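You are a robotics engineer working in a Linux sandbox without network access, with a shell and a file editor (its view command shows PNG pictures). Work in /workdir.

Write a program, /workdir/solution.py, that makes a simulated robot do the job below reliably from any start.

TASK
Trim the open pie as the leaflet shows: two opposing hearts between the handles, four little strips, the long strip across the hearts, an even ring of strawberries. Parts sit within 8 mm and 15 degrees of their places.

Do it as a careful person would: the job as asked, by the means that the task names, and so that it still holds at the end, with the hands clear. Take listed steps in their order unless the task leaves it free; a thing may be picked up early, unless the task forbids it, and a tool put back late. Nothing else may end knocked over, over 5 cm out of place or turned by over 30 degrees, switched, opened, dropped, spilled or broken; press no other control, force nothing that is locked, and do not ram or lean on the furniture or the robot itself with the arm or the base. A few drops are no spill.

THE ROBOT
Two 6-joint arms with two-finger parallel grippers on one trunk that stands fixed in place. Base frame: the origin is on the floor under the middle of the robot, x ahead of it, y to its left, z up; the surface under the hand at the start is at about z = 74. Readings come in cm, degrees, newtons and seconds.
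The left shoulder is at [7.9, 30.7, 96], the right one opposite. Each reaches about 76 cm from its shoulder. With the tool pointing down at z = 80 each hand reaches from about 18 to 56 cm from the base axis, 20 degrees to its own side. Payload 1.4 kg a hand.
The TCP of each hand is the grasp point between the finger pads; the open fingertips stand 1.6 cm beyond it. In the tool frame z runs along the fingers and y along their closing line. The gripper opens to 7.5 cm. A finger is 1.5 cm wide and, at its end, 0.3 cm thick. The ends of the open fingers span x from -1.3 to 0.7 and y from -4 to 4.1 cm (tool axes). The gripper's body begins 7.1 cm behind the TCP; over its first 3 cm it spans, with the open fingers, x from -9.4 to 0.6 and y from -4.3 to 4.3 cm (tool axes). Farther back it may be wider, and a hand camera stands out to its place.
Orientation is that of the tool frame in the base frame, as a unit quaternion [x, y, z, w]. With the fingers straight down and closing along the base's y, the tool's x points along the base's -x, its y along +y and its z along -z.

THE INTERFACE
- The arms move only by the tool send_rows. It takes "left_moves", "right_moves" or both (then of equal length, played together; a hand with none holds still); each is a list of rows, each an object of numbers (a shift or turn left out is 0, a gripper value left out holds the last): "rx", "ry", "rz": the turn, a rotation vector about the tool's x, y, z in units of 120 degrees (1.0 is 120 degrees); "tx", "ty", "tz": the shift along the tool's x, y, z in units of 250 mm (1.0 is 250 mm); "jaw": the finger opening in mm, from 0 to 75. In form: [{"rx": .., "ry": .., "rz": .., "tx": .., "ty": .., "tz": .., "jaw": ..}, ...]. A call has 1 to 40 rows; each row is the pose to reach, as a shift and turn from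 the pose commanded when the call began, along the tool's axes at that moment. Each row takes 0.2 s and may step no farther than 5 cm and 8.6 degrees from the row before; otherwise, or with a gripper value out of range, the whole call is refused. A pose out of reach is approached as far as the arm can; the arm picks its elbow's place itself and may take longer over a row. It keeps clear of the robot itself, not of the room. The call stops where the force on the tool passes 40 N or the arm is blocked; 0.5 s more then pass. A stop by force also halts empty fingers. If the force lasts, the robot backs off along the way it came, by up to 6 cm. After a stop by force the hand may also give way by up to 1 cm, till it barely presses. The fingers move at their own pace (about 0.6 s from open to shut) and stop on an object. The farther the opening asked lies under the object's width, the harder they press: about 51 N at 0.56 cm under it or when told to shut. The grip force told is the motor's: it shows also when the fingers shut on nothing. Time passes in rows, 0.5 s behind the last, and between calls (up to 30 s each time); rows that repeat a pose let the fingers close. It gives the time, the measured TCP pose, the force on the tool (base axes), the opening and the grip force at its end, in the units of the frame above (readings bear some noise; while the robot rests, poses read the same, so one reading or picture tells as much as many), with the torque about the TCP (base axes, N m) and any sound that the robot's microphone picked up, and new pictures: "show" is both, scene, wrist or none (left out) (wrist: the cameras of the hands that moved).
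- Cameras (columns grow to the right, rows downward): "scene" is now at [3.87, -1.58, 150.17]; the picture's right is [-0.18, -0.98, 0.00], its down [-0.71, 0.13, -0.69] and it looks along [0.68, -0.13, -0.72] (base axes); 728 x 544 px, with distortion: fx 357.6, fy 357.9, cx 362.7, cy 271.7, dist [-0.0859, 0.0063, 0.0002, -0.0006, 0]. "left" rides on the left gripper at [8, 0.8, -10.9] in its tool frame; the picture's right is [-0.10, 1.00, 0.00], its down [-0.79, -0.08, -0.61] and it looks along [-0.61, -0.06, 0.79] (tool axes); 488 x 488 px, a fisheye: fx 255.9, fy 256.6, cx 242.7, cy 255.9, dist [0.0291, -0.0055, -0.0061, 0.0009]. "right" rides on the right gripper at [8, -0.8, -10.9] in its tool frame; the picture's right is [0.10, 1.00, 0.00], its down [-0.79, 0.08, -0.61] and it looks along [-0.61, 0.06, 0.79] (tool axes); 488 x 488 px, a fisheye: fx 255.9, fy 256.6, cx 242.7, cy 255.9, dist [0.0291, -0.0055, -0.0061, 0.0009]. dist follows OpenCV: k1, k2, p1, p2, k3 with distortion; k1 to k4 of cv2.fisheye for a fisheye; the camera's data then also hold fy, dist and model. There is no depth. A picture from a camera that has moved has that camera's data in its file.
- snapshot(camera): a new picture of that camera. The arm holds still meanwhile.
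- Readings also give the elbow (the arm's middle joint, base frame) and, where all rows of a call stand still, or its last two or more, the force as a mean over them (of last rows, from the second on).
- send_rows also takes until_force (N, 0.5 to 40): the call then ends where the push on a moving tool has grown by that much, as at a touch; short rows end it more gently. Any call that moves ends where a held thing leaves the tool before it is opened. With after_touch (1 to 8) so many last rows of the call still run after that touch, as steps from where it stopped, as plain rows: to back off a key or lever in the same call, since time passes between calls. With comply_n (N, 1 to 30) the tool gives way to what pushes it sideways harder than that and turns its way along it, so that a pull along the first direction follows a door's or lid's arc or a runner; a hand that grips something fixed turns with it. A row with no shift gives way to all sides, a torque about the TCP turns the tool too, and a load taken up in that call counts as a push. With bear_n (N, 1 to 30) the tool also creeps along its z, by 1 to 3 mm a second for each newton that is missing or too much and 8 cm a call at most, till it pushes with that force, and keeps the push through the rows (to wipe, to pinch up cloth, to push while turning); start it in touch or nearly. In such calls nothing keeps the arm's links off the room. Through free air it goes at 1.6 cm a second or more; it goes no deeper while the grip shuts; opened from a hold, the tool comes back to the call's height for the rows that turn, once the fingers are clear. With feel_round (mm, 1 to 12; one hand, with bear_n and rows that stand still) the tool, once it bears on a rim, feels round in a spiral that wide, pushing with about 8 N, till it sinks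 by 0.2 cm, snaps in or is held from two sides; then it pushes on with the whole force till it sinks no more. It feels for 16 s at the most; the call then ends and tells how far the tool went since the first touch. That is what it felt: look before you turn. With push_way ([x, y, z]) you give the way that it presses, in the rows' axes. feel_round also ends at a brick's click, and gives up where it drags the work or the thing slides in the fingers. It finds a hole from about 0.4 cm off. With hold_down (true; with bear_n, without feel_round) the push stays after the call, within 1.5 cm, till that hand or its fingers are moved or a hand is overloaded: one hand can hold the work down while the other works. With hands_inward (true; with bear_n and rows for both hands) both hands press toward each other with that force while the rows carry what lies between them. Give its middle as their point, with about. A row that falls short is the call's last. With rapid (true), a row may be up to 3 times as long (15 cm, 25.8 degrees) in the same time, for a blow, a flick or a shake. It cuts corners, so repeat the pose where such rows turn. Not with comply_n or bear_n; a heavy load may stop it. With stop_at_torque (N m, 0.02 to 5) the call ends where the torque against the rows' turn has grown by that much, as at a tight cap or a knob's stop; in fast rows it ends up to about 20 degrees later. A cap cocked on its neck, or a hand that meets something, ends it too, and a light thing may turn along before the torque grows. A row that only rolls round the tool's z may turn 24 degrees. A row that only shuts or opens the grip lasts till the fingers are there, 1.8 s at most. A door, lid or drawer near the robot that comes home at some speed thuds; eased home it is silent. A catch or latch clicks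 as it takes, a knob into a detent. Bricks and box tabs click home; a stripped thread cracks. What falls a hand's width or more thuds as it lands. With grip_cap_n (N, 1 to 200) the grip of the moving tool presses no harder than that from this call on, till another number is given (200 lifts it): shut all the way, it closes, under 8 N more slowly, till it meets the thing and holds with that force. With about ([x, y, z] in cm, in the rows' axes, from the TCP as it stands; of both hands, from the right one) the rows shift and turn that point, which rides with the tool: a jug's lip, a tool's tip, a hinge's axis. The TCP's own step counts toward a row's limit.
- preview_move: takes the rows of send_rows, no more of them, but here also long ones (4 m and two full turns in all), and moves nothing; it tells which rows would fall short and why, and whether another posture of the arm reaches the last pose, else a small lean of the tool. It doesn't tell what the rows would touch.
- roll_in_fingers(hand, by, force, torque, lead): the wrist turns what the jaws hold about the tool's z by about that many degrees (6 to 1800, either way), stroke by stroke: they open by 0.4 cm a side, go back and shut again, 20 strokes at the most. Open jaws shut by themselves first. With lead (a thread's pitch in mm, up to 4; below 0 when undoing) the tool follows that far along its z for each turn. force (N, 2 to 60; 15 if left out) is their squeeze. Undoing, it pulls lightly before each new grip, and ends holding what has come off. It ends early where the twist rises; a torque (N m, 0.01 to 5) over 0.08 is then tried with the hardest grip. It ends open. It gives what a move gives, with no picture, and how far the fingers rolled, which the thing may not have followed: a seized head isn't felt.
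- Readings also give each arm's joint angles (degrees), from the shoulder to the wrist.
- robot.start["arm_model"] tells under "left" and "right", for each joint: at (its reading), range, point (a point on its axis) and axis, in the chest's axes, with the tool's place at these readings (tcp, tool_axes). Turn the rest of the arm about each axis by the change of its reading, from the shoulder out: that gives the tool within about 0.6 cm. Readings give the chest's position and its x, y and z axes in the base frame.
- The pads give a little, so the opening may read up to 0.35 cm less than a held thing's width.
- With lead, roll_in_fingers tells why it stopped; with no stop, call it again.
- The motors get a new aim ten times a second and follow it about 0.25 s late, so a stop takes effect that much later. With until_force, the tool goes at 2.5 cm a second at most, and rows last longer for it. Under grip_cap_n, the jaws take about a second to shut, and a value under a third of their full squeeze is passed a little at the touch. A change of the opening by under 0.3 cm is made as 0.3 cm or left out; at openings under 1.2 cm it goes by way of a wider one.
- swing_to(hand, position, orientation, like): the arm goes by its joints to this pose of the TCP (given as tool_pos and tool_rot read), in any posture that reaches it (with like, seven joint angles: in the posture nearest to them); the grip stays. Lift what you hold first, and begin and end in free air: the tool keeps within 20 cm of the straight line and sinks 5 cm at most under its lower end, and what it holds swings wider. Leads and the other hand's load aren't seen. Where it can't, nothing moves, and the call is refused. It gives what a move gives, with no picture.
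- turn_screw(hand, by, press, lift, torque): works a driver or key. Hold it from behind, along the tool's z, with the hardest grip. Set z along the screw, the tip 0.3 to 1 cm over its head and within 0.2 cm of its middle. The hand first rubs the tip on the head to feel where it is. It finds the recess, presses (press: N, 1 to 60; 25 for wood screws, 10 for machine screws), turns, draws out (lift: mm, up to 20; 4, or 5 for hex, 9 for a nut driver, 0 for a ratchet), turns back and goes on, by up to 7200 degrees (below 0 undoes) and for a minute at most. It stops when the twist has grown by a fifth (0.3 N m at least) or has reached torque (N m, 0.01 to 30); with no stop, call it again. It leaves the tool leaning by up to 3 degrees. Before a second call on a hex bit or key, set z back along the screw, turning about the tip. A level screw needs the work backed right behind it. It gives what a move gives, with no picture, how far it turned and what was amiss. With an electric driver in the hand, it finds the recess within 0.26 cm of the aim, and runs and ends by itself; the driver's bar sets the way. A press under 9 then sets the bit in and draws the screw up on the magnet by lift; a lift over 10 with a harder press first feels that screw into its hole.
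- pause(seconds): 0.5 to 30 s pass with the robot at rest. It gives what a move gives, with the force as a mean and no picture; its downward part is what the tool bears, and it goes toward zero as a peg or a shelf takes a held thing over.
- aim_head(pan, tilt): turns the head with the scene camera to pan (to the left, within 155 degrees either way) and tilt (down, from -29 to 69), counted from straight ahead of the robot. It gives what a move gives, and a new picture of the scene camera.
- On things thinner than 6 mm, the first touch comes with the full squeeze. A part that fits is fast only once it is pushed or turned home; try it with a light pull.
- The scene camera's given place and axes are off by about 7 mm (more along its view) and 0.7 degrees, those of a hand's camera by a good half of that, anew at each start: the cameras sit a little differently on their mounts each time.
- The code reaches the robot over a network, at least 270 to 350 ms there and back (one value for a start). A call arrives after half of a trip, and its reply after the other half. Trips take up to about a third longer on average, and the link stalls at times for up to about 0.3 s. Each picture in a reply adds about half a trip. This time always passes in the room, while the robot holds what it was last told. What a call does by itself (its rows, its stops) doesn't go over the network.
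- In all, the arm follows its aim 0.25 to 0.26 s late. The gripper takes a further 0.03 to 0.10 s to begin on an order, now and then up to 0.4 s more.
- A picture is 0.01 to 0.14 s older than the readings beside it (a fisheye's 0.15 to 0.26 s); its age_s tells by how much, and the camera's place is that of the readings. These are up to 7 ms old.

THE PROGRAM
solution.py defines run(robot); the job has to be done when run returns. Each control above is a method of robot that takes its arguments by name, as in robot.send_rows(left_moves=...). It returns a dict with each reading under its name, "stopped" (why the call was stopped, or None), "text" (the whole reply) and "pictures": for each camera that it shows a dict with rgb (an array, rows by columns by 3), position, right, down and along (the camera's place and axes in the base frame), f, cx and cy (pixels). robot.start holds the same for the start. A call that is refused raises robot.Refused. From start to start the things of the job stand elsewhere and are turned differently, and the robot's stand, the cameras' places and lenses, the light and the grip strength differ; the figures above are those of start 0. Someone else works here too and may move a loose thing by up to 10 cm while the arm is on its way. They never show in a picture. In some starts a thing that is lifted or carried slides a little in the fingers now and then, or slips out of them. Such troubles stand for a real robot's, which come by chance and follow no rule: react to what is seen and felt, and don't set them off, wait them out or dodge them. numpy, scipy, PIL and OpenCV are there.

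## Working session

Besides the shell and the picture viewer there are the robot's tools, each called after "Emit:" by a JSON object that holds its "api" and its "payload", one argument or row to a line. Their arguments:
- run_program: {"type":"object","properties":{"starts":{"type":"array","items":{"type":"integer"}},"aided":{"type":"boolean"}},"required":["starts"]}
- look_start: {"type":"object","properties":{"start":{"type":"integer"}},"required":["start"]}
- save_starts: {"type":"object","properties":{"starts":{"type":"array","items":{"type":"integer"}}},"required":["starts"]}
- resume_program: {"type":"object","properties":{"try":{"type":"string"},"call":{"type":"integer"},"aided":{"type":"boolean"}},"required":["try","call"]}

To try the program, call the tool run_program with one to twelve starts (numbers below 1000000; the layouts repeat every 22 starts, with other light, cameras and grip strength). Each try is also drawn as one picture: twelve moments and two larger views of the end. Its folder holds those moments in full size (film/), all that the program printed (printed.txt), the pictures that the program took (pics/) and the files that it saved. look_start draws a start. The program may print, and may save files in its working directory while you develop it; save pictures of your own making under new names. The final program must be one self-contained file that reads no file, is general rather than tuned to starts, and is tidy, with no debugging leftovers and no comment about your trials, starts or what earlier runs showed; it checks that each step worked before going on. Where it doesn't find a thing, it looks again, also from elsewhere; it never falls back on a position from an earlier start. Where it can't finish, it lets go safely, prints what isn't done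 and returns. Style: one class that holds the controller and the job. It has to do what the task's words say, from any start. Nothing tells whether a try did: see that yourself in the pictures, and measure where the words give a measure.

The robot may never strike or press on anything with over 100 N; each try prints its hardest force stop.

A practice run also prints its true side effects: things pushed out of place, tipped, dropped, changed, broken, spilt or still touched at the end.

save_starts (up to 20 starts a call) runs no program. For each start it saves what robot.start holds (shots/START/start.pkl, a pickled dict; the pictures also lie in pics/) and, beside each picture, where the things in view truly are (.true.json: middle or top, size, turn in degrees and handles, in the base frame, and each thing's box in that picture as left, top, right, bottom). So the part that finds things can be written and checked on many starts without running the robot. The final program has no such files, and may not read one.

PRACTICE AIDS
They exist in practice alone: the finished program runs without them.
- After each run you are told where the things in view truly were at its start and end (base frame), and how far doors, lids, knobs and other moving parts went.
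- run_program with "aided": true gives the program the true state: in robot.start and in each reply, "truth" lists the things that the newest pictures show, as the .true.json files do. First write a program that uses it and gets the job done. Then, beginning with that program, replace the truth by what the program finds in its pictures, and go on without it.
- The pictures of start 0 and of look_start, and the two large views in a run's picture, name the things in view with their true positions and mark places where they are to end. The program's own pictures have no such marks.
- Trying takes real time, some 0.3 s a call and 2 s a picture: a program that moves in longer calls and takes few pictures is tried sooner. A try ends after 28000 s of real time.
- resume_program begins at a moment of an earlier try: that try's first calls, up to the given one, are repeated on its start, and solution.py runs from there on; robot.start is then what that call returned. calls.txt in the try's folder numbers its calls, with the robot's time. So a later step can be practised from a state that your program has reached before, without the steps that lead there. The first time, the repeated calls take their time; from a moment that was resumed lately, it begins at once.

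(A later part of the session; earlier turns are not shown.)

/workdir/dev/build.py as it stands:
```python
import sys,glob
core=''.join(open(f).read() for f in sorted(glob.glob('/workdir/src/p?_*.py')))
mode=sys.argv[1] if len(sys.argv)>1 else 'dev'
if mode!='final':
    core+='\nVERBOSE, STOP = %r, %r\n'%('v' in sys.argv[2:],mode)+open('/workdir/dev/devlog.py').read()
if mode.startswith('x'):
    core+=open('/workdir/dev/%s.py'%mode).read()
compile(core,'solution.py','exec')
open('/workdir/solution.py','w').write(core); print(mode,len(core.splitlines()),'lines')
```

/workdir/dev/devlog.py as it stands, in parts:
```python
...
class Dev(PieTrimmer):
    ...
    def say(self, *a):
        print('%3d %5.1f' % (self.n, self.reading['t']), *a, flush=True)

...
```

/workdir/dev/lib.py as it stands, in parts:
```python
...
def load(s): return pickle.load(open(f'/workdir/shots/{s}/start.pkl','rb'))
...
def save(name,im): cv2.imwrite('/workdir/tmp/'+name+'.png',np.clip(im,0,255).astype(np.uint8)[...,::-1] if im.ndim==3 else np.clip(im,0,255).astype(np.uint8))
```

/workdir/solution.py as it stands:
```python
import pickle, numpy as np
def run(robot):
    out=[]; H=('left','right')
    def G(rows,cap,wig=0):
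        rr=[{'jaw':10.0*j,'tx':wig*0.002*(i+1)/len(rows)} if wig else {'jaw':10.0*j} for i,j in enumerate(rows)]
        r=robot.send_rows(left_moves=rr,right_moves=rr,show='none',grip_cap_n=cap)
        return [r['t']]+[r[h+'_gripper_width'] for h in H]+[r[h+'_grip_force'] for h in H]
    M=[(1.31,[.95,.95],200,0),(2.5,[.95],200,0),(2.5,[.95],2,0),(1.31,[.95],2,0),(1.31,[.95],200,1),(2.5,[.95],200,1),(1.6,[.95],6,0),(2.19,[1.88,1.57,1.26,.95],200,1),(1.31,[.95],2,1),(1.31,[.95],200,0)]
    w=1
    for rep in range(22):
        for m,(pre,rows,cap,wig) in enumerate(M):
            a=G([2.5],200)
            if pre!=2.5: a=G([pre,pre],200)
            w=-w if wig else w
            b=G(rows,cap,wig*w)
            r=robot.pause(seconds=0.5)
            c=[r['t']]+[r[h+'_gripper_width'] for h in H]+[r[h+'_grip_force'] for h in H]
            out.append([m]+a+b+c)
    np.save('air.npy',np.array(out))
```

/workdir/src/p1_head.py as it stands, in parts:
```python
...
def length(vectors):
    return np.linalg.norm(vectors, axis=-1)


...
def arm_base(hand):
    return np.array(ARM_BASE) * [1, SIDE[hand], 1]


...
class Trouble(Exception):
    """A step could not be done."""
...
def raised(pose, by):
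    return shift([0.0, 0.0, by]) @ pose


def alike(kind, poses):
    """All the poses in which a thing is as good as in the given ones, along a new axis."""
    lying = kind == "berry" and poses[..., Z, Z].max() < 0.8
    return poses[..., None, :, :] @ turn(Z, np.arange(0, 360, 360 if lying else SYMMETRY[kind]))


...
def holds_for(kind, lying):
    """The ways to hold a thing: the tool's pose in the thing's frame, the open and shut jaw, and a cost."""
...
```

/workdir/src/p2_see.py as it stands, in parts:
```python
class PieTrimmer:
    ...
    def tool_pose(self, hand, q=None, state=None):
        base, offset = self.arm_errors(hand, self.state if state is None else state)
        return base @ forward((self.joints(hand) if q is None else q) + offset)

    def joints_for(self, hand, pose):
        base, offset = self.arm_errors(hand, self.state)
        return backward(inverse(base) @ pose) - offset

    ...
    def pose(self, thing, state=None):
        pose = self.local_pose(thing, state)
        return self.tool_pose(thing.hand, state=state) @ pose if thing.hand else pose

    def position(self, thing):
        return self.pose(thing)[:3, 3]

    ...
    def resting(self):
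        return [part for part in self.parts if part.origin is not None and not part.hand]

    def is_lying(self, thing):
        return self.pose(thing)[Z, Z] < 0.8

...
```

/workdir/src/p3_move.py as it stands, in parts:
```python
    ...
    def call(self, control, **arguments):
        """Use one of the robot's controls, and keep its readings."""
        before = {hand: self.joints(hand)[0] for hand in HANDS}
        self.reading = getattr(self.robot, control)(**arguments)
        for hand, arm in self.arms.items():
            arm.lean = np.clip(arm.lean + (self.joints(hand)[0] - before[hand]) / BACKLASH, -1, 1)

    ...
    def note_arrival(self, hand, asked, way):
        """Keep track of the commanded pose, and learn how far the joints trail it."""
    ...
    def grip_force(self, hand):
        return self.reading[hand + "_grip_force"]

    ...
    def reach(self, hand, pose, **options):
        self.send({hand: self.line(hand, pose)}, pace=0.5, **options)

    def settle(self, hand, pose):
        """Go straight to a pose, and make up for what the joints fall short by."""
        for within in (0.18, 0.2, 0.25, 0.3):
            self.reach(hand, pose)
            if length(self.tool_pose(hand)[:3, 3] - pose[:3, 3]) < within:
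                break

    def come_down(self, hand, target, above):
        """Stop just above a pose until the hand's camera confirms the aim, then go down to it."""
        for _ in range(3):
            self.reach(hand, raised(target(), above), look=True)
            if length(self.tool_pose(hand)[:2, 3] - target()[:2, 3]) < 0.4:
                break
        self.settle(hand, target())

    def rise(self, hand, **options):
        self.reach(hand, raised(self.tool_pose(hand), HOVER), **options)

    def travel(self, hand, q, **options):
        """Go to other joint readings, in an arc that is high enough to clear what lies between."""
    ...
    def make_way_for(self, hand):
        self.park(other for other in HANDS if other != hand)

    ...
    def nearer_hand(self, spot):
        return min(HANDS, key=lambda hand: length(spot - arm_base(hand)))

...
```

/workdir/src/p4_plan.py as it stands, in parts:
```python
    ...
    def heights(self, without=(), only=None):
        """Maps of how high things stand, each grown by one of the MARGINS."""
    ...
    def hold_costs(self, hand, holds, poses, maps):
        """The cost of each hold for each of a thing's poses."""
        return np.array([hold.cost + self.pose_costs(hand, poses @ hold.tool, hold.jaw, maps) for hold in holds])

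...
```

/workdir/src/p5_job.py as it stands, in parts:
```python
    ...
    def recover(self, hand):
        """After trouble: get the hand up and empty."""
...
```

```bash
cd /workdir; cat > dev/xgrip.py <<'EOF'


class Dev(Dev):
    def G(self, hand, rows, cap):
        t = self.reading['t']
        self.call('send_rows', **{hand + '_moves': [{'jaw': 10.0 * j} for j in rows]}, show='none', grip_cap_n=cap)
        self.note_arrival(hand, self.arms[hand].command, np.zeros(6))
        return '%d/%d%s' % (self.jaw(hand) * 100 + .5, self.grip_force(hand) * 10 + .5, '!' * bool(self.reading['stopped']))

    def fetch_pie(self):
        seed = int(abs(self.robot.start['left_tool_pos'][0]) * 100)
        berries = sorted([p for p in self.resting() if p.kind == 'berry' and not self.is_lying(p)], key=lambda p: length(self.position(p) - arm_base('right')))[:2]
        K = lambda k: [p for p in self.resting() if p.kind == k]
        for i, thing in enumerate(K('long strip') + K('little strip')[:3] + berries):
            holds = [h for h in holds_for(thing.kind, False) if h.width in ((3.6 if i == 3 else 1.4), 1.1, 2.7)]
            starts, maps = alike(thing.kind, self.pose(thing)), self.heights([thing])
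            hand = self.nearer_hand(self.position(thing))
            costs = self.hold_costs(hand, holds, starts, maps)
            k, s = np.unravel_index(np.argmin(costs), costs.shape)
            if not np.isfinite(costs[k, s]):
                continue
            hold, start = holds[k], starts[s]
            target = lambda: max(alike(thing.kind, self.pose(thing)), key=lambda pose: np.sum(pose[:3, :3] * start[:3, :3])) @ hold.tool
            try:
                self.make_way_for(hand)
                self.travel(hand, self.joints_for(hand, raised(target(), HOVER)), jaw=hold.jaw, look=True)
                self.come_down(hand, target, 2.5 if thing.kind == "berry" else 1.5)
                w = hold.width
                M = {3.6: [(2.5, 0), (3.2, 0)], 2.7: [(2, 0), (2, 2.3), (2.6, 0)],
                     1.4: [(2, 1.05), (1, 1.05), (3, 1.05), (2, 1.15)], 1.1: [(2, .75), (2, .87), (1, .75), (3, .8)]}[w]
                cap, aim = M[(seed + i) % len(M)]
                out = []
                for rep in range(20 if w != 3.6 else 8):
                    o = self.G(hand, [aim], cap)
                    if rep < 2:
                        here = self.tool_pose(hand)
                        try:
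                            self.reach(hand, raised(here, 2.5))
                        except Trouble:
                            o += 'SLIP'
                        self.settle(hand, here)
                    else:
                        self.call('send_rows', **{hand + '_moves': [{}] * 3}, show='none')
                    p = '%d/%d' % (self.jaw(hand) * 100 + .5, self.grip_force(hand) * 10 + .5)
                    out.append(o if abs(int(o.split('/')[0]) - self.jaw(hand) * 100) < 5 else o + '~' + p)
                    self.G(hand, [hold.jaw + 0.07 * (rep % 4)], 200)
                self.say('GRIP', w, 'c%s>%s' % (cap, aim), '%.0f,%.0f' % tuple(self.position(thing)[:2]), *out)
                self.rise(hand, look=True)
            except Trouble as e:
                print('Trouble', e)
                self.recover(hand)
        raise Trouble('stop')


def run(robot):
    import contextlib
    with open('log.txt', 'w') as f, contextlib.redirect_stdout(f):
        Dev(robot).run()
EOF
python dev/build.py xgrip
```

```text
xgrip 1581 lines
```

Emit:
{"api": "run_program", "payload": {
  "starts": [0,1,2,3,4,6,7,9]
}}

```text
start 0: the program ran to its end; ended at 816 s after 391 calls; force stops 0; side effects: tart band broken; tart berry8 broken; picture: runs/021_start0/film.png
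truly, at the start (base frame, cm): thick pastry heart middle [54.6, 26.0, 75.2], turned 99.0 degrees; thick pastry heart middle [51.4, 17.1, 75.2], turned -90.0 degrees; little pastry strip middle [44.4, 29.2, 75.2], turned -12.0 degrees; little pastry strip middle [43.7, 24.5, 75.2], turned -4.0 degrees; little pastry strip middle [42.0, 20.9, 75.2], turned -34.0 degrees; little pastry strip middle [42.4, 15.2, 75.2], turned -4.0 degrees; long pastry strip middle [45.2, 9.7, 75.2], turned -6.0 degrees; hulled strawberry middle [68.6, -54.0, 75.7], turned 51.0 degrees; hulled strawberry middle [37.2, -33.3, 75.7], turned -60.0 degrees; hulled strawberry middle [72.6, -48.3, 75.7], turned 127.0 degrees; hulled strawberry middle [49.0, -51.1, 76.5], turned 86.0 degrees; hulled strawberry middle [28.8, -32.9, 75.7], turned -19.0 degrees; hulled strawberry middle [48.7, -64.0, 75.7], turned 172.0 degrees; hulled strawberry middle [54.9, -43.3, 76.5], turned 178.0 degrees; hulled strawberry middle [71.7, -61.1, 75.7], turned 73.0 degrees; hulled strawberry middle [35.6, -21.1, 75.7], turned -87.0 degrees
truly, at the end (base frame, cm): thick pastry heart middle [52.8, 24.4, 75.2], turned 101.0 degrees; thick pastry heart middle [49.8, 15.5, 75.2], turned -89.0 degrees; little pastry strip middle [42.3, 28.1, 75.2], turned -11.0 degrees; little pastry strip middle [42.4, 22.4, 75.2], turned -2.0 degrees; little pastry strip middle [40.2, 18.5, 75.2], turned -31.0 degrees; little pastry strip middle [40.8, 12.6, 75.2], turned 0.0 degrees; long pastry strip middle [43.9, 7.9, 75.2], turned -3.0 degrees; hulled strawberry middle [68.6, -54.0, 75.7], turned 51.0 degrees; hulled strawberry middle [37.2, -33.3, 75.7], turned -60.0 degrees; hulled strawberry middle [72.6, -48.3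, 75.7], turned 127.0 degrees; hulled strawberry middle [49.0, -51.1, 76.5], turned 86.0 degrees; hulled strawberry middle [28.7, -33.0, 75.7], turned -19.0 degrees; hulled strawberry middle [48.7, -64.0, 75.7], turned 172.0 degrees; hulled strawberry middle [54.9, -43.3, 76.5], turned 178.0 degrees; hulled strawberry middle [71.7, -61.1, 75.7], turned 73.0 degrees; hulled strawberry middle [35.4, -21.2, 75.7], turned -89.0 degrees

start 1: the program ran to its end; ended at 759 s after 402 calls; force stops 0; side effects: tart bit0 broken; tart bit3 broken; picture: runs/021_start1/film.png
truly, at the start (base frame, cm): thick pastry heart middle [54.3, 27.8, 75.2], turned -75.0 degrees; thick pastry heart middle [55.4, 21.5, 75.2], turned -158.0 degrees; little pastry strip middle [45.0, 24.9, 75.2], turned -137.0 degrees; little pastry strip middle [47.2, 22.3, 75.2], turned 27.0 degrees; little pastry strip middle [49.1, 18.0, 75.2], turned 19.0 degrees; little pastry strip middle [49.8, 13.9, 75.2], turned -122.0 degrees; long pastry strip middle [56.3, 10.5, 75.2], turned 25.0 degrees; hulled strawberry middle [48.8, -30.0, 75.2], turned 46.0 degrees; hulled strawberry middle [68.8, -54.7, 75.7], turned 19.0 degrees; hulled strawberry middle [36.8, -33.7, 75.7], turned -103.0 degrees; hulled strawberry middle [73.7, -33.9, 75.7], turned -175.0 degrees; hulled strawberry middle [42.0, -33.0, 75.7], turned -153.0 degrees; hulled strawberry middle [37.5, -26.4, 75.7], turned -39.0 degrees; hulled strawberry middle [51.6, -44.1, 76.5], turned 76.0 degrees; hulled strawberry middle [38.9, -47.5, 75.7], turned 132.0 degrees; hulled strawberry middle [69.2, -35.5, 75.2], turned -89.0 degrees
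truly, at the end (base frame, cm): thick pastry heart middle [54.0, 27.4, 75.2], turned -76.0 degrees; thick pastry heart middle [54.9, 21.1, 75.2], turned -160.0 degrees; little pastry strip middle [44.5, 24.9, 75.2], turned -137.0 degrees; little pastry strip middle [46.7, 21.9, 75.2], turned 26.0 degrees; little pastry strip middle [48.4, 17.8, 75.2], turned 18.0 degrees; little pastry strip middle [50.3, 12.9, 75.2], turned -120.0 degrees; long pastry strip middle [55.2, 10.6, 75.2], turned 23.0 degrees; hulled strawberry middle [48.8, -30.0, 75.2], turned 46.0 degrees; hulled strawberry middle [68.8, -54.7, 75.7], turned 19.0 degrees; hulled strawberry middle [36.9, -33.6, 75.7], turned -104.0 degrees; hulled strawberry middle [73.7, -33.9, 75.7], turned -175.0 degrees; hulled strawberry middle [42.0, -33.0, 75.7], turned -153.0 degrees; hulled strawberry middle [37.1, -26.9, 75.7], turned -45.0 degrees; hulled strawberry middle [51.6, -44.1, 76.5], turned 76.0 degrees; hulled strawberry middle [38.9, -47.5, 75.7], turned 132.0 degrees; hulled strawberry middle [69.2, -35.5, 75.2], turned -89.0 degrees

start 2: the program ran to its end; ended at 729 s after 388 calls; force stops 0; side effects: tart band broken; picture: runs/021_start2/film.png
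truly, at the start (base frame, cm): thick pastry heart middle [54.9, 43.0, 75.2], turned -112.0 degrees; thick pastry heart middle [51.2, 35.6, 75.2], turned -98.0 degrees; little pastry strip middle [46.0, 48.5, 75.2], turned -20.0 degrees; little pastry strip middle [44.7, 44.0, 75.2], turned -12.0 degrees; little pastry strip middle [43.4, 39.4, 75.2], turned -20.0 degrees; little pastry strip middle [42.0, 34.9, 75.2], turned -12.0 degrees; long pastry strip middle [44.1, 29.1, 75.2], turned -14.0 degrees; hulled strawberry middle [70.2, -23.6, 75.7], turned 51.0 degrees; hulled strawberry middle [58.3, -16.9, 76.5], turned -105.0 degrees; hulled strawberry middle [44.3, -8.1, 75.7], turned 87.0 degrees; hulled strawberry middle [39.7, -28.5, 75.7], turned 177.0 degrees; hulled strawberry middle [72.0, -18.4, 75.7], turned -178.0 degrees; hulled strawberry middle [57.5, -47.7, 75.7], turned 7.0 degrees; hulled strawberry middle [43.3, -38.9, 75.7], turned -131.0 degrees; hulled strawberry middle [33.4, -22.1, 75.7], turned 68.0 degrees; hulled strawberry middle [50.3, -17.1, 76.5], turned 162.0 degrees
truly, at the end (base frame, cm): thick pastry heart middle [54.5, 44.4, 75.2], turned -112.0 degrees; thick pastry heart middle [50.8, 36.9, 75.2], turned -98.0 degrees; little pastry strip middle [45.8, 49.6, 75.2], turned -21.0 degrees; little pastry strip middle [43.9, 44.9, 75.2], turned -10.0 degrees; little pastry strip middle [42.7, 39.8, 75.2], turned -19.0 degrees; little pastry strip middle [41.7, 36.3, 75.2], turned -11.0 degrees; long pastry strip middle [43.6, 30.3, 75.2], turned -13.0 degrees; hulled strawberry middle [70.2, -23.6, 75.7], turned 51.0 degrees; hulled strawberry middle [58.3, -16.9, 76.5], turned -105.0 degrees; hulled strawberry middle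 [44.3, -8.1, 75.7], turned 87.0 degrees; hulled strawberry middle [39.8, -28.3, 75.7], turned 175.0 degrees; hulled strawberry middle [72.0, -18.4, 75.7], turned -178.0 degrees; hulled strawberry middle [57.5, -47.7, 75.7], turned 7.0 degrees; hulled strawberry middle [43.3, -38.9, 75.7], turned -131.0 degrees; hulled strawberry middle [33.3, -22.0, 75.7], turned 61.0 degrees; hulled strawberry middle [50.3, -17.1, 76.5], turned 162.0 degrees

start 3: the program ran to its end; ended at 752 s after 395 calls; force stops 0; side effects: tart bit1 broken; tart berry4 broken; picture: runs/021_start3/film.png
truly, at the start (base frame, cm): thick pastry heart middle [57.8, 35.4, 75.2], turned -117.0 degrees; thick pastry heart middle [55.0, 27.5, 75.2], turned -101.0 degrees; little pastry strip middle [50.5, 40.6, 75.2], turned -23.0 degrees; little pastry strip middle [48.9, 36.2, 75.2], turned -15.0 degrees; little pastry strip middle [47.4, 31.7, 75.2], turned -23.0 degrees; little pastry strip middle [45.8, 27.3, 75.2], turned -15.0 degrees; long pastry strip middle [45.5, 20.7, 75.2], turned 133.0 degrees; hulled strawberry middle [52.1, -44.5, 76.5], turned -139.0 degrees; hulled strawberry middle [71.8, -39.6, 75.7], turned 129.0 degrees; hulled strawberry middle [64.5, -40.4, 76.5], turned -166.0 degrees; hulled strawberry middle [72.3, -29.7, 75.7], turned -141.0 degrees; hulled strawberry middle [28.1, -29.7, 75.7], turned -14.0 degrees; hulled strawberry middle [49.7, -51.3, 75.7], turned -38.0 degrees; hulled strawberry middle [38.8, -46.8, 75.7], turned -65.0 degrees; hulled strawberry middle [61.2, -33.6, 76.5], turned -80.0 degrees; hulled strawberry middle [35.5, -38.4, 75.7], turned -142.0 degrees
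truly, at the end (base frame, cm): thick pastry heart middle [57.8, 33.8, 75.2], turned -120.0 degrees; thick pastry heart middle [54.6, 26.0, 75.2], turned -105.0 degrees; little pastry strip middle [49.8, 39.9, 75.2], turned -24.0 degrees; little pastry strip middle [49.2, 35.3, 75.2], turned -18.0 degrees; little pastry strip middle [47.3, 30.7, 75.2], turned -27.0 degrees; little pastry strip middle [45.2, 26.2, 75.2], turned -20.0 degrees; long pastry strip middle [45.2, 19.9, 75.2], turned 130.0 degrees; hulled strawberry middle [52.1, -44.5, 76.5], turned -139.0 degrees; hulled strawberry middle [71.8, -39.6, 75.7], turned 129.0 degrees; hulled strawberry middle [64.5, -40.4, 76.5], turned -166.0 degrees; hulled strawberry middle [72.3, -29.7, 75.7], turned -141.0 degrees; hulled strawberry middle [27.8, -30.6, 75.7], turned -13.0 degrees; hulled strawberry middle [49.7, -51.3, 75.7], turned -38.0 degrees; hulled strawberry middle [38.8, -46.8, 75.7], turned -65.0 degrees; hulled strawberry middle [61.2, -33.6, 76.5], turned -80.0 degrees; hulled strawberry middle [35.6, -38.5, 75.7], turned -143.0 degrees

start 4: the program ran to its end; ended at 612 s after 318 calls; force stops 0; side effects: tart bit1 broken; tart berry8 broken; picture: runs/021_start4/film.png
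truly, at the start (base frame, cm): thick pastry heart middle [63.2, 25.5, 75.2], turned -111.0 degrees; thick pastry heart middle [62.4, 15.6, 75.2], turned 71.0 degrees; little pastry strip middle [55.3, 29.9, 75.2], turned -17.0 degrees; little pastry strip middle [54.3, 25.3, 75.2], turned -9.0 degrees; little pastry strip middle [53.2, 20.7, 75.2], turned -17.0 degrees; little pastry strip middle [52.2, 16.1, 75.2], turned -9.0 degrees; long pastry strip middle [54.6, 10.5, 75.2], turned -11.0 degrees; hulled strawberry middle [51.2, -57.4, 76.5], turned 70.0 degrees; hulled strawberry middle [71.4, -38.2, 75.7], turned -154.0 degrees; hulled strawberry middle [43.8, -51.9, 75.2], turned -111.0 degrees; hulled strawberry middle [38.5, -65.3, 75.7], turned -141.0 degrees; hulled strawberry middle [58.8, -49.2, 76.5], turned -29.0 degrees; hulled strawberry middle [76.6, -40.5, 75.7], turned 167.0 degrees; hulled strawberry middle [43.9, -19.8, 75.7], turned 120.0 degrees; hulled strawberry middle [64.0, -64.2, 75.7], turned -142.0 degrees; hulled strawberry middle [36.9, -46.4, 75.7], turned 12.0 degrees
truly, at the end (base frame, cm): thick pastry heart middle [61.1, 20.5, 75.2], turned -102.0 degrees; thick pastry heart middle [62.4, 13.1, 75.2], turned 66.0 degrees; little pastry strip middle [53.7, 23.4, 75.2], turned -12.0 degrees; little pastry strip middle [52.5, 18.7, 75.2], turned -2.0 degrees; little pastry strip middle [51.9, 14.5, 75.2], turned -11.0 degrees; little pastry strip middle [51.7, 12.3, 75.2], turned -8.0 degrees; long pastry strip middle [55.0, 10.6, 75.2], turned -8.0 degrees; hulled strawberry middle [51.2, -57.4, 76.5], turned 70.0 degrees; hulled strawberry middle [71.4, -38.2, 75.7], turned -154.0 degrees; hulled strawberry middle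 [43.8, -51.9, 75.2], turned -111.0 degrees; hulled strawberry middle [38.5, -65.3, 75.7], turned -141.0 degrees; hulled strawberry middle [58.8, -49.2, 76.5], turned -29.0 degrees; hulled strawberry middle [76.6, -40.5, 75.7], turned 167.0 degrees; hulled strawberry middle [43.9, -19.8, 75.7], turned 120.0 degrees; hulled strawberry middle [64.0, -64.2, 75.7], turned -142.0 degrees; hulled strawberry middle [37.1, -46.1, 75.7], turned 17.0 degrees

start 6: the program ran to its end; ended at 744 s after 392 calls; force stops 0; side effects: tart berry1 broken; tart berry2 broken; picture: runs/021_start6/film.png
truly, at the start (base frame, cm): thick pastry heart middle [57.4, 37.6, 75.2], turned -157.0 degrees; thick pastry heart middle [58.3, 28.4, 75.2], turned -87.0 degrees; little pastry strip middle [50.6, 39.9, 75.2], turned -9.0 degrees; little pastry strip middle [50.2, 35.2, 75.2], turned -1.0 degrees; little pastry strip middle [48.2, 32.1, 75.2], turned 0.0 degrees; little pastry strip middle [49.4, 25.9, 75.2], turned -1.0 degrees; long pastry strip middle [52.6, 20.6, 75.2], turned -3.0 degrees; hulled strawberry middle [53.9, -52.8, 75.7], turned 118.0 degrees; hulled strawberry middle [30.2, -37.5, 75.7], turned 61.0 degrees; hulled strawberry middle [32.5, -18.3, 75.7], turned -9.0 degrees; hulled strawberry middle [52.4, -42.4, 76.5], turned 147.0 degrees; hulled strawberry middle [76.8, -32.5, 75.7], turned -138.0 degrees; hulled strawberry middle [77.5, -26.8, 75.7], turned -138.0 degrees; hulled strawberry middle [65.1, -27.6, 76.5], turned -54.0 degrees; hulled strawberry middle [39.9, -19.5, 75.7], turned -160.0 degrees; hulled strawberry middle [71.1, -36.5, 75.7], turned 151.0 degrees
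truly, at the end (base frame, cm): thick pastry heart middle [53.8, 32.7, 75.2], turned -159.0 degrees; thick pastry heart middle [56.4, 25.8, 75.2], turned -87.0 degrees; little pastry strip middle [48.6, 38.0, 75.2], turned -8.0 degrees; little pastry strip middle [48.7, 34.4, 75.2], turned -17.0 degrees; little pastry strip middle [46.5, 31.2, 75.2], turned -3.0 degrees; little pastry strip middle [49.9, 23.3, 75.2], turned 3.0 degrees; long pastry strip middle [50.6, 17.0, 75.2], turned -3.0 degrees; hulled strawberry middle [53.9, -52.8, 75.7], turned 118.0 degrees; hulled strawberry middle [30.0, -37.1, 75.7], turned 60.0 degrees; hulled strawberry middle [32.1, -17.7, 75.7], turned -1.0 degrees; hulled strawberry middle [52.4, -42.4, 76.5], turned 147.0 degrees; hulled strawberry middle [76.8, -32.5, 75.7], turned -138.0 degrees; hulled strawberry middle [77.5, -26.8, 75.7], turned -138.0 degrees; hulled strawberry middle [65.1, -27.6, 76.5], turned -54.0 degrees; hulled strawberry middle [39.9, -19.5, 75.7], turned -160.0 degrees; hulled strawberry middle [71.1, -36.5, 75.7], turned 151.0 degrees

start 7: the program ran to its end; ended at 788 s after 396 calls; force stops 0; side effects: tart bit1 broken; tart berry2 broken; picture: runs/021_start7/film.png
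truly, at the start (base frame, cm): thick pastry heart middle [57.1, 29.7, 75.2], turned -47.0 degrees; thick pastry heart middle [54.3, 22.6, 75.2], turned -88.0 degrees; little pastry strip middle [46.9, 34.4, 75.2], turned -10.0 degrees; little pastry strip middle [46.4, 29.7, 75.2], turned -2.0 degrees; little pastry strip middle [44.6, 25.4, 75.2], turned 141.0 degrees; little pastry strip middle [45.3, 20.4, 75.2], turned -2.0 degrees; long pastry strip middle [48.4, 15.0, 75.2], turned -4.0 degrees; hulled strawberry middle [67.3, -51.7, 75.7], turned 14.0 degrees; hulled strawberry middle [77.7, -37.9, 75.7], turned -135.0 degrees; hulled strawberry middle [32.0, -52.6, 75.7], turned 6.0 degrees; hulled strawberry middle [74.4, -29.2, 75.7], turned 15.0 degrees; hulled strawberry middle [41.2, -51.6, 75.7], turned -8.0 degrees; hulled strawberry middle [57.6, -61.3, 75.7], turned -56.0 degrees; hulled strawberry middle [58.5, -30.0, 76.5], turned 92.0 degrees; hulled strawberry middle [49.4, -49.9, 76.5], turned 47.0 degrees; hulled strawberry middle [54.1, -35.7, 76.5], turned -156.0 degrees
truly, at the end (base frame, cm): thick pastry heart middle [55.6, 26.6, 75.2], turned -47.0 degrees; thick pastry heart middle [52.8, 19.5, 75.2], turned -89.0 degrees; little pastry strip middle [45.2, 32.7, 75.5], turned 2.0 degrees; little pastry strip middle [45.3, 29.7, 75.2], turned -5.0 degrees; little pastry strip middle [43.2, 22.2, 75.2], turned 141.0 degrees; little pastry strip middle [44.5, 17.3, 75.2], turned -1.0 degrees; long pastry strip middle [46.8, 12.2, 75.2], turned -5.0 degrees; hulled strawberry middle [67.3, -51.7, 75.7], turned 14.0 degrees; hulled strawberry middle [77.7, -37.9, 75.7], turned -135.0 degrees; hulled strawberry middle [32.4, -52.6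, 75.7], turned 7.0 degrees; hulled strawberry middle [74.4, -29.2, 75.7], turned 15.0 degrees; hulled strawberry middle [41.0, -51.8, 75.7], turned -10.0 degrees; hulled strawberry middle [57.6, -61.3, 75.7], turned -56.0 degrees; hulled strawberry middle [58.5, -30.0, 76.5], turned 92.0 degrees; hulled strawberry middle [49.4, -49.9, 76.5], turned 47.0 degrees; hulled strawberry middle [54.1, -35.7, 76.5], turned -156.0 degrees

start 9: the program ran to its end; ended at 720 s after 387 calls; force stops 0; side effects: tart bit1 broken; picture: runs/021_start9/film.png
truly, at the start (base frame, cm): thick pastry heart middle [62.0, 24.7, 75.2], turned -44.0 degrees; thick pastry heart middle [60.8, 15.6, 75.2], turned -79.0 degrees; little pastry strip middle [51.5, 25.9, 75.2], turned -1.0 degrees; little pastry strip middle [51.8, 21.3, 75.2], turned 7.0 degrees; little pastry strip middle [52.1, 16.6, 75.2], turned -1.0 degrees; little pastry strip middle [52.4, 11.9, 75.2], turned 7.0 degrees; long pastry strip middle [56.3, 7.1, 75.2], turned 5.0 degrees; hulled strawberry middle [51.6, -46.4, 76.5], turned -52.0 degrees; hulled strawberry middle [40.9, -40.5, 75.7], turned -170.0 degrees; hulled strawberry middle [38.1, -20.7, 75.7], turned 27.0 degrees; hulled strawberry middle [71.2, -55.3, 75.7], turned 48.0 degrees; hulled strawberry middle [79.3, -40.0, 75.7], turned -17.0 degrees; hulled strawberry middle [40.9, -29.6, 75.7], turned -18.0 degrees; hulled strawberry middle [61.3, -56.4, 76.5], turned -58.0 degrees; hulled strawberry middle [37.6, -58.4, 75.7], turned -76.0 degrees; hulled strawberry middle [43.5, -51.6, 75.2], turned -84.0 degrees
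truly, at the end (base frame, cm): thick pastry heart middle [61.9, 25.6, 75.2], turned -46.0 degrees; thick pastry heart middle [60.5, 16.5, 75.2], turned -81.0 degrees; little pastry strip middle [51.4, 24.1, 75.2], turned 1.0 degrees; little pastry strip middle [52.1, 20.3, 75.2], turned -43.0 degrees; little pastry strip middle [51.8, 17.8, 75.2], turned -3.0 degrees; little pastry strip middle [51.9, 13.3, 75.2], turned 6.0 degrees; long pastry strip middle [55.5, 8.6, 75.2], turned 4.0 degrees; hulled strawberry middle [51.6, -46.4, 76.5], turned -52.0 degrees; hulled strawberry middle [40.9, -40.5, 75.7], turned -170.0 degrees; hulled strawberry middle [37.7, -20.1, 75.7], turned 32.0 degrees; hulled strawberry middle [71.2, -55.3, 75.7], turned 48.0 degrees; hulled strawberry middle [79.3, -40.0, 75.7], turned -17.0 degrees; hulled strawberry middle [41.0, -29.0, 75.7], turned -13.0 degrees; hulled strawberry middle [61.3, -56.4, 76.5], turned -58.0 degrees; hulled strawberry middle [37.6, -58.4, 75.7], turned -76.0 degrees; hulled strawberry middle [43.5, -51.6, 75.2], turned -84.0 degrees
```

```bash
cd /workdir; for s in 0 1 2 3 4 6 7 9; do grep -h GRIP runs/021_start$s/log.txt | sed "s/.*GRIP/s$s/"; done | sort -k2,3 | cut -c1-215
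```

```text
s0 1.1 c1>0.75 46,10 71/10! 82/0~65/1 218/7 238/6 238/11 238/8 207/6 71/13 71/0 78/1 139/14 173/15 214/2 194/14 224/13 235/11 71/10 194/9 224/14 207/12
s1 1.1 c2>0.87 57,10 101/18 94/8 91/0 77/52~91/1 84/1 88/2 94/0 73/28~88/1 94/2 91/1 70/39~84/6 91/0 80/6 88/0 94/0 73/32~84/9 88/0 91/0 70/41~80/11 70/51~88/1
s2 1.1 c2>0.87 46,29 103/10 96/22 108/13~77/0 74/0 89/1 77/0 94/1 91/0 82/2 84/1 86/0 91/0 79/1 82/0 84/0 86/1 72/0 84/0 84/0 70/0~77/0
s3 1.1 c2>0.87 47,20 106/18 78/117!~91/0 67/54~77/4 69/46~78/11 74/25~80/15 91/1 78/14 86/1 86/2 86/0 91/1 77/9 83/7 67/40~82/0 91/1 94/2 80/1 93/6 91/0 77/7
s4 1.1 c2>0.87 55,11 101/17 94/37 94/42 79/71~86/43 82/59 94/0 91/0 72/53~84/6 86/7 91/1 96/1 72/39~86/1 74/38~89/8 94/0 94/1 72/49~82/19 84/7 94/1 91/0 72/54~84/9
s6 1.1 c2>0.87 54,20 94/59 96/48 109/20 81/121~88/51 88/43 70/149!~83/32 70/128~86/21 81/46 75/72~94/0 86/1 94/1 94/1 73/38~88/0 78/18 94/1 94/0 86/0 94/1 86/0 68/76~91/0
s9 1.1 c2>0.87 57,8 90/63 93/52 78/237!~93/0 78/47~93/1 74/64~90/3 68/127~93/0 90/7 74/66~84/19 90/11 84/17 68/104~81/36 74/75~87/15 71/94~84/15 78/39 71/80~87/12 71/95~84/28 90/10 84/22 68/121~87/6 71/88~81/32
s7 1.1 c3>0.8 51,15 90/60 75/133!~90/15 81/68 70/148~86/22 75/111~86/0 75/23 88/1 73/41 70/38 84/2 86/0 77/26 66/70~77/17 77/17 86/0 66/71~77/15 66/69~77/15 79/19 86/0 66/82~77/16
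s7 1.4 c1>1.05 49,30 125/28 134/9 134/13 121/44 125/36 136/11 136/11 123/42 128/27 125/32 139/6 121/42 121/46 132/17 130/13 141/7~108/0 167/13 189/12 260/7 172/4
s0 1.4 c2>1.05 45,29 133/20 139/10 122/44 126/32 241/11 224/15 218/18 133/21 214/14 136/21 228/10 241/14 238/19 129/32 122/34 126/26 126/32 163/12 129/27 122/49
s7 1.4 c2>1.05 49,34 123/40 132/12SLIP~108/0 108/5 81/5~103/10 84/1~101/0 103/1 103/0 106/1 95/0 99/2 110/2 112/0 86/0~106/0 108/0 108/0 108/1 110/1 99/0 106/1 108/1
s0 1.4 c2>1.15 44,15 122/42 122/51! 122/37 126/37 133/21 133/26 139/16 129/28 129/30 122/49 122/55 139/14 129/27 129/19 173/11 122/46 133/19 136/18 119/47 126/39
s1 1.4 c2>1.15 45,25 126/24 123/36 136/13~112/1 101/2~115/1 115/1 91/0~108/1 101/1~108/0 101/1~112/1 112/0 123/0 101/1~112/0 101/1~112/2 112/1 123/0 101/1~112/0 101/0~112/0 112/1 123/0 112/1 101/0~112/0
s2 1.4 c2>1.15 47,44 125/22 137/12SLIP~120/20 118/33 125/22 149/0!~120/18 115/19! 113/33 110/40 120/20 122/21 125/18 113/38 113/37 110/43 130/17 120/21 115/28 130/12 120/15 115/31
s3 1.4 c2>1.15 46,26 125/28 122/37 134/19 122/38 120/44 125/30 128/23 125/27 130/23 125/29 138/19 123/33 122/42 134/26 128/20 123/30 122/37 134/16 128/22 125/25
s4 1.4 c2>1.15 54,20 127/15 132/23 120/45 120/42 125/26 110/1! 110/0 101/0~120/1 120/1 101/2~110/0 110/1 110/0 110/1 120/1 101/1~110/1 101/1~110/0 110/1 120/1 101/0~113/1 101/0~113/1
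s6 1.4 c2>1.15 50,31 130/30 133/19 122/49 122/53 125/35 130/25 122/59 122/58 127/29 133/23 135/17 122/49 130/23 133/19 135/12 125/39 130/25 133/18 135/18 125/39
s9 1.4 c2>1.15 53,26 127/34 136/19 140/12 127/35 124/37 140/14 121/60 121/54 127/31 130/24 121/49 121/47 127/37 130/21 121/61 121/54 127/34 130/15 121/58 121/57
s1 1.4 c3>1.05 50,13 123/26 115/53 119/50 119/50 126/33 129/24 119/51 119/41 123/40 136/19~108/83 119/44 123/28 119/39 126/22 129/24 123/26 123/42 126/17 105/144 80/25~101/1
s2 1.4 c3>1.05 45,39 122/34 115/57 115/54 125/29 103/191 101/43 94/128~103/41 108/27 113/23~103/67 103/31 96/56~103/35 108/17 110/13 94/74~108/18 101/44 91/127~106/24 101/33 96/61~108/19 91/152~137/0 101/71!~108/16
s3 1.4 c3>1.05 50,35 118/49 134/20 122/43 117/51 128/30 138/18 122/41 122/36 130/16 114/106~102/16 106/14 86/82~107/12 109/5 86/64~107/10 98/21 109/1 109/1 88/60~109/1 109/2 109/0
s6 1.4 c3>1.05 52,40 122/51 135/19SLIP~107/0 117/58 125/30 127/20 112/59! 120/27 117/36 120/27 114/31! 135/0!~112/42 117/24 114/35 107/70 109/66 112/47! 104/82~112/40 127/26!~112/45 120/24 114/37
s9 1.4 c3>1.05 53,22 127/38 102/0! 102/1 112/1 93/26~102/0 102/1 90/33~108/4 112/4 90/43~108/10 99/11 108/2 108/0 87/46~108/1 96/21 108/1 84/57~105/1 93/28~102/1 102/0 112/0 112/1
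s1 2.7 c2.6>0 37,-34 336/18~255/46 255/51 262/30 266/19 262/26 259/38 262/22 255/47 255/51 255/52 248/179~255/63 255/52 262/29 259/42 262/19 255/61 255/56 262/29 262/18 255/48
s2 2.7 c2.6>0 35,-23 259/55 259/52 264/28 257/56 257/60 264/34 266/24 257/55 257/65 257/59 257/63 257/64 259/36 259/47 252/78 247/53 247/60 240/116 247/39 250/29
s3 2.7 c2.6>0 35,-39 262/32 258/47 253/114 245/119 250/40 254/29 258/15 246/60 246/59 253/36 256/17 253/33 256/18 238/111 242/60 242/61 237/62 238/61 245/34 250/25
s7 2.7 c2.6>0 43,-51 257/54 257/55 264/26 255/57 257/55 257/48 264/25 266/16 251/103~244/55 246/44 242/71 240/51 244/24 238/63 244/34 242/40 246/17 242/52 240/50 240/53
s9 2.7 c2.6>0 39,-20 260/50 267/24 254/142 251/66 257/46 260/30 248/200 245/184~254/61 257/46 260/38 251/58 248/190 257/30 257/43 260/25 248/135 251/61 257/24 251/73 251/56
s0 2.7 c2>0 30,-32 258/43 265/16 258/33 265/23 255/51 262/34 265/15 269/15 248/101 255/30 258/20 248/49 248/49 255/27 248/56 248/47 248/46 255/29 258/22 248/52
s1 2.7 c2>0 37,-27 259/59 262/25 266/22 245/157~255/50 255/43 259/36 252/69 248/182~255/55 255/43 259/29 248/103 245/176~252/54 255/41 259/30 252/66 252/40 252/35 259/17 248/50 248/51
s2 2.7 c2>0 41,-29 271/18 262/53 266/30 269/15 259/58 262/52 266/34 259/60 259/56 266/30 264/41 240/42~245/65 252/36 254/24 257/8 247/55 247/54 238/55 245/41 247/18
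s4 2.7 c2>0 40,-27 257/40 257/40 262/27 240/42~245/58 257/15 257/12 240/119 250/15 247/19 238/52 242/34 247/19 238/57 235/58 235/54 247/14 247/15~238/39 235/51 240/29 245/21
s6 2.7 c2>0 31,-38 257/34 257/41 265/14 252/56 252/55 260/29 265/15~239/39 242/54 247/28 218/176~226/64 234/36 237/23 226/61 226/56 231/34 234/33 229/56 229/50 239/21 221/108
s9 2.7 c2>0 42,-29 260/49 264/25 267/16 257/51 257/52 260/39 254/76~248/58 251/34 254/26 245/55 245/51 248/37 251/20 239/209 245/33 248/23 248/30 239/53 242/38 245/29
s0 2.7 c2>2.3 37,-20 255/43 255/48 262/25 265/14 255/50 248/106 241/111~224/0 235/0 218/13 221/12 231/0 231/1 218/32 221/17 231/1 231/1 224/12 235/1 235/1 235/0
s3 2.7 c2>2.3 28,-30 264/15 269/16 248/52 250/58 254/31 258/23 245/62 251/43 254/32 256/26 258/17 250/36 253/25 245/68 243/66 246/53 250/40 242/131~226/0 226/2 237/1
s4 2.7 c2>2.3 37,-46 254/55 262/32 252/60 252/61 259/36 264/25 264/15 252/64 257/36 259/36 247/51 252/35 252/29 247/69~240/57 245/42 247/27 250/26 235/181 211/1~238/18 238/0
s6 2.7 c2>2.3 34,-19 252/98~244/53 257/15 247/51 250/29 252/20 237/102~242/26 239/29 231/68! 244/14 234/54 234/52 231/132 221/1 221/1 213/2~234/0 213/0 213/1 224/0 224/0 213/0
s7 2.7 c2>2.3 33,-52 257/39 257/47 264/28 266/15 255/53 255/53 262/27 266/18 262/30 260/33 264/24 266/19 255/130 255/42 249/111~227/0 238/0 216/0 227/1 227/1 216/1
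s1 3.6 c2.5>0 48,22 329/25 311/46 318/45 333/21 315/54 311/46 329/18 333/16
s2 3.6 c2.5>0 48,49 326/32 353/16~302/49 331/21 338/21 346/22 334/18 331/25 338/21
s3 3.6 c2.5>0 52,39 317/50 330/27 333/17 307/45 333/18 323/34 309/72 339/12~294/68
s4 3.6 c2.5>0 54,24 331/19 326/25 331/25 336/16 324/27 329/14 331/144~276/12 310/18
s6 3.6 c2.5>0 51,23 333/21 330/28 335/29 338/25 343/17 330/28 333/18 338/21
s7 3.6 c2.5>0 48,17 312/52 330/23 332/21 337/19 339/18 323/57 332/25 334/10
s9 3.6 c2.5>0 53,14 329/24 325/30 332/26 338/17 319/100~310/56 313/61 335/15 329/26
s0 3.6 c3.2>0 44,23 333/22 330/27 337/18 316/70~309/47 313/53 326/27 326/102~303/64 320/75~303/67
```

```bash
cd /workdir; cat > tmp/a.py <<'EOF'
import pickle,glob,re,numpy as np
from PIL import Image, ImageDraw
R=[]
for d in sorted(glob.glob('runs/021_*')+glob.glob('runs/019_*')):
    C=pickle.load(open(d+'/calls.pkl','rb'))
    last=0
    for l in open(d+'/log.txt'):
        if ' GRIP ' not in l: continue
        w=l.split(); n=int(w[0])
        if '021' in d:
            W=float(w[3]); cap,aim=map(float,w[4][1:].split('>'))
        else:
            if not w[3].startswith('cap'): last=n; continue
            W={'berr':2.7,'litt':1.4,'hear':4.23}[w[4][:4]]; cap=float(w[3][3:]); aim=0
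        for h in ('left','right'):
            seq=[(c['n'],c['r']['t'],c['r'][h+'_gripper_width'],c['r'][h+'_grip_force'],h in c['hands']) for c in C if last<c['n']<=n]
            k=0
            for a,b,c in zip(seq,seq[1:],seq[2:]):
                if b[4] and a[2]>W+0.6 and b[2]<W+0.1 and a[3]<.6:
                    R.append((W,cap,aim,int(d[-1]),k,a[2],b[2],b[3],c[2],c[3],b[1]-a[1])); k+=1
        last=n
R=np.array(R); np.save('tmp/R.npy',R); print(R.shape)
im=Image.new('RGB',(1400,900),'white'); D=ImageDraw.Draw(im)
col={1:'blue',2:'red',2.6:'green',3:'black',3.5:'black',2.5:'green',3.2:'black'}
for p,(W,x0,y0) in enumerate([(2.7,3.95,2.75),(1.4,2.65,1.45)]):
    S=R[(R[:,0]==W)&(R[:,4]<9)]
    for r in S:
        x=40+p*700+(r[5]-x0+np.random.randn()*.003)*1200; o=r[8]-r[9]/91; y=30+(y0-o)*1500
        D.ellipse([x-3,y-3,x+3,y+3],fill=col[r[1]])
    for v in np.arange(0,.55,.05):
        D.text((40+p*700+v*1200,5),'%.2f'%(x0+v),fill='black'); D.text((p*700,25+v*1500),'%.2f'%(y0-v),fill='black')
im.save('tmp/a.png')
EOF
python tmp/a.py
```

```text
(1399, 11)
```

View /workdir/tmp/a.png

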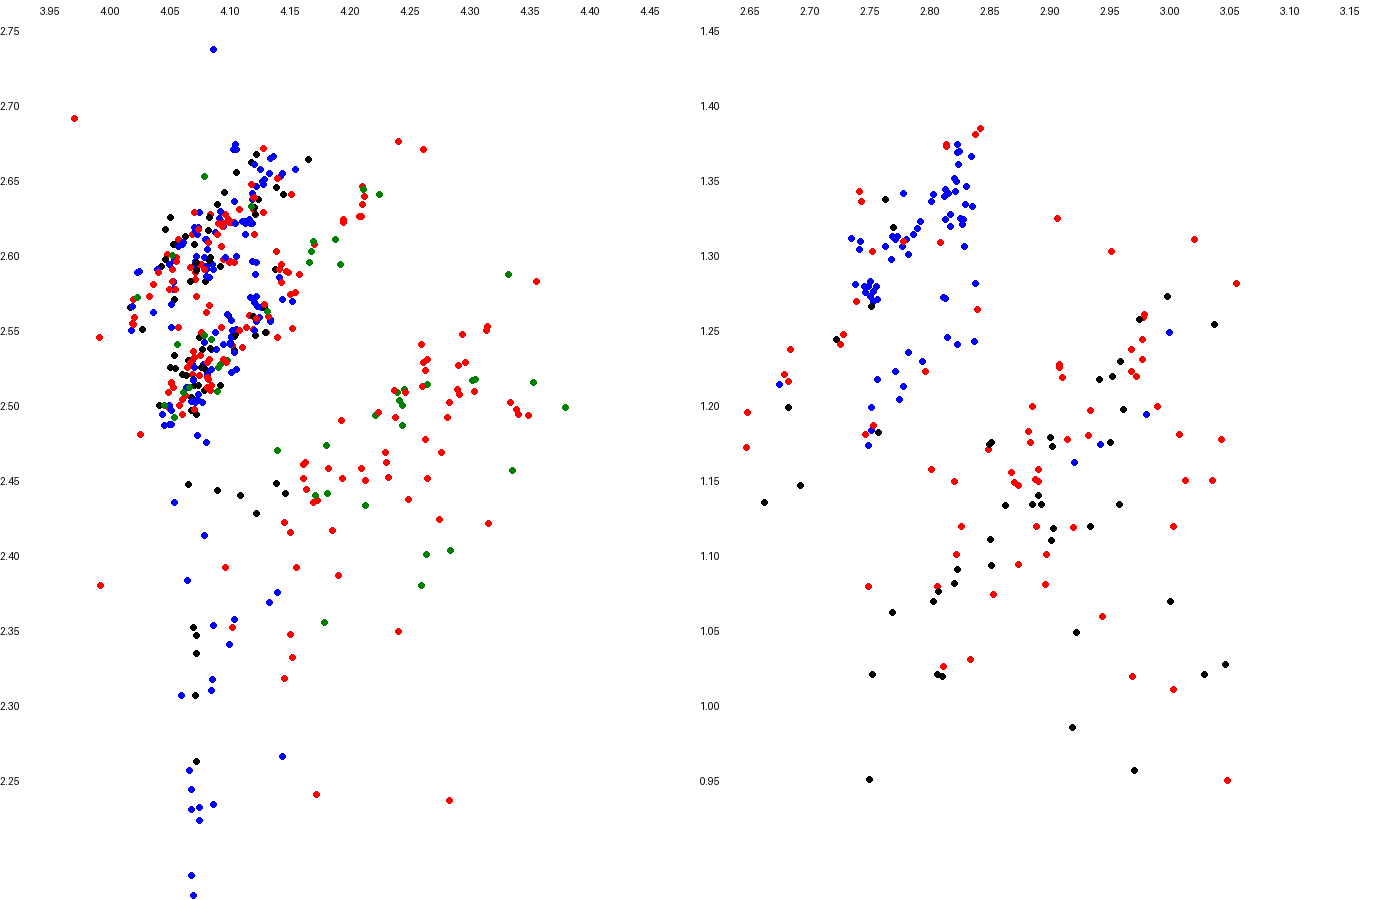

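```bash
cd /workdir; python - <<'EOF'
s=open('dev/xgrip.py').read()
a=s.index("                M = {3.6"); b=s.index("                self.rise(hand, look=True)\n            except")
s=s[:a]+'''                out = []
                R = lambda: '%d/%d' % (self.jaw(hand) * 100 + .5, self.grip_force(hand) * 10 + .5)
                freeze = (seed + i) % 2
                for rep in range(12):
                    gap = (1.33, 0.72, 1.02)[rep % 3]
                    self.G(hand, [w + gap], 200)
                    o = '%d>' % ((self.jaw(hand) - w) * 100 + .5) + self.G(hand, [0.0, 0.0], 2)
                    if self.grip_force(hand) > 1.9:
                        before = self.jaw(hand)
                        if freeze:
                            p = self.G(hand, [self.jaw(hand)], 200)
                            o += ('f' + p) * int(abs(self.jaw(hand) - before) > 0.045 or '!' in p)
                        if rep < 3:
                            here = self.tool_pose(hand)
                            try:
                                self.reach(hand, raised(here, 2.5))
                            except Trouble:
                                o += 'SLIP'
                            self.settle(hand, here)
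                        else:
                            self.call('send_rows', **{hand + '_moves': [{}] * 3}, show='none')
                        o += ('~' + R()) * int(abs(self.jaw(hand) - before) > 0.045 or self.grip_force(hand) < 1.5)
                    out.append(o)
                self.G(hand, [w + 1.33], 200)
                self.say('GRIP', w, 'f%d' % freeze, *out)
'''+s[b:]
s=s.replace("(3.6 if i == 3 else 1.4)","1.4").replace("K('little strip')[:3]","K('little strip')[:2]").replace("[:2]\n        K","[:3]\n        K")
open('dev/xgrip.py','w').write(s)
EOF
python dev/build.py xgrip
```

```text
xgrip 1587 lines
```

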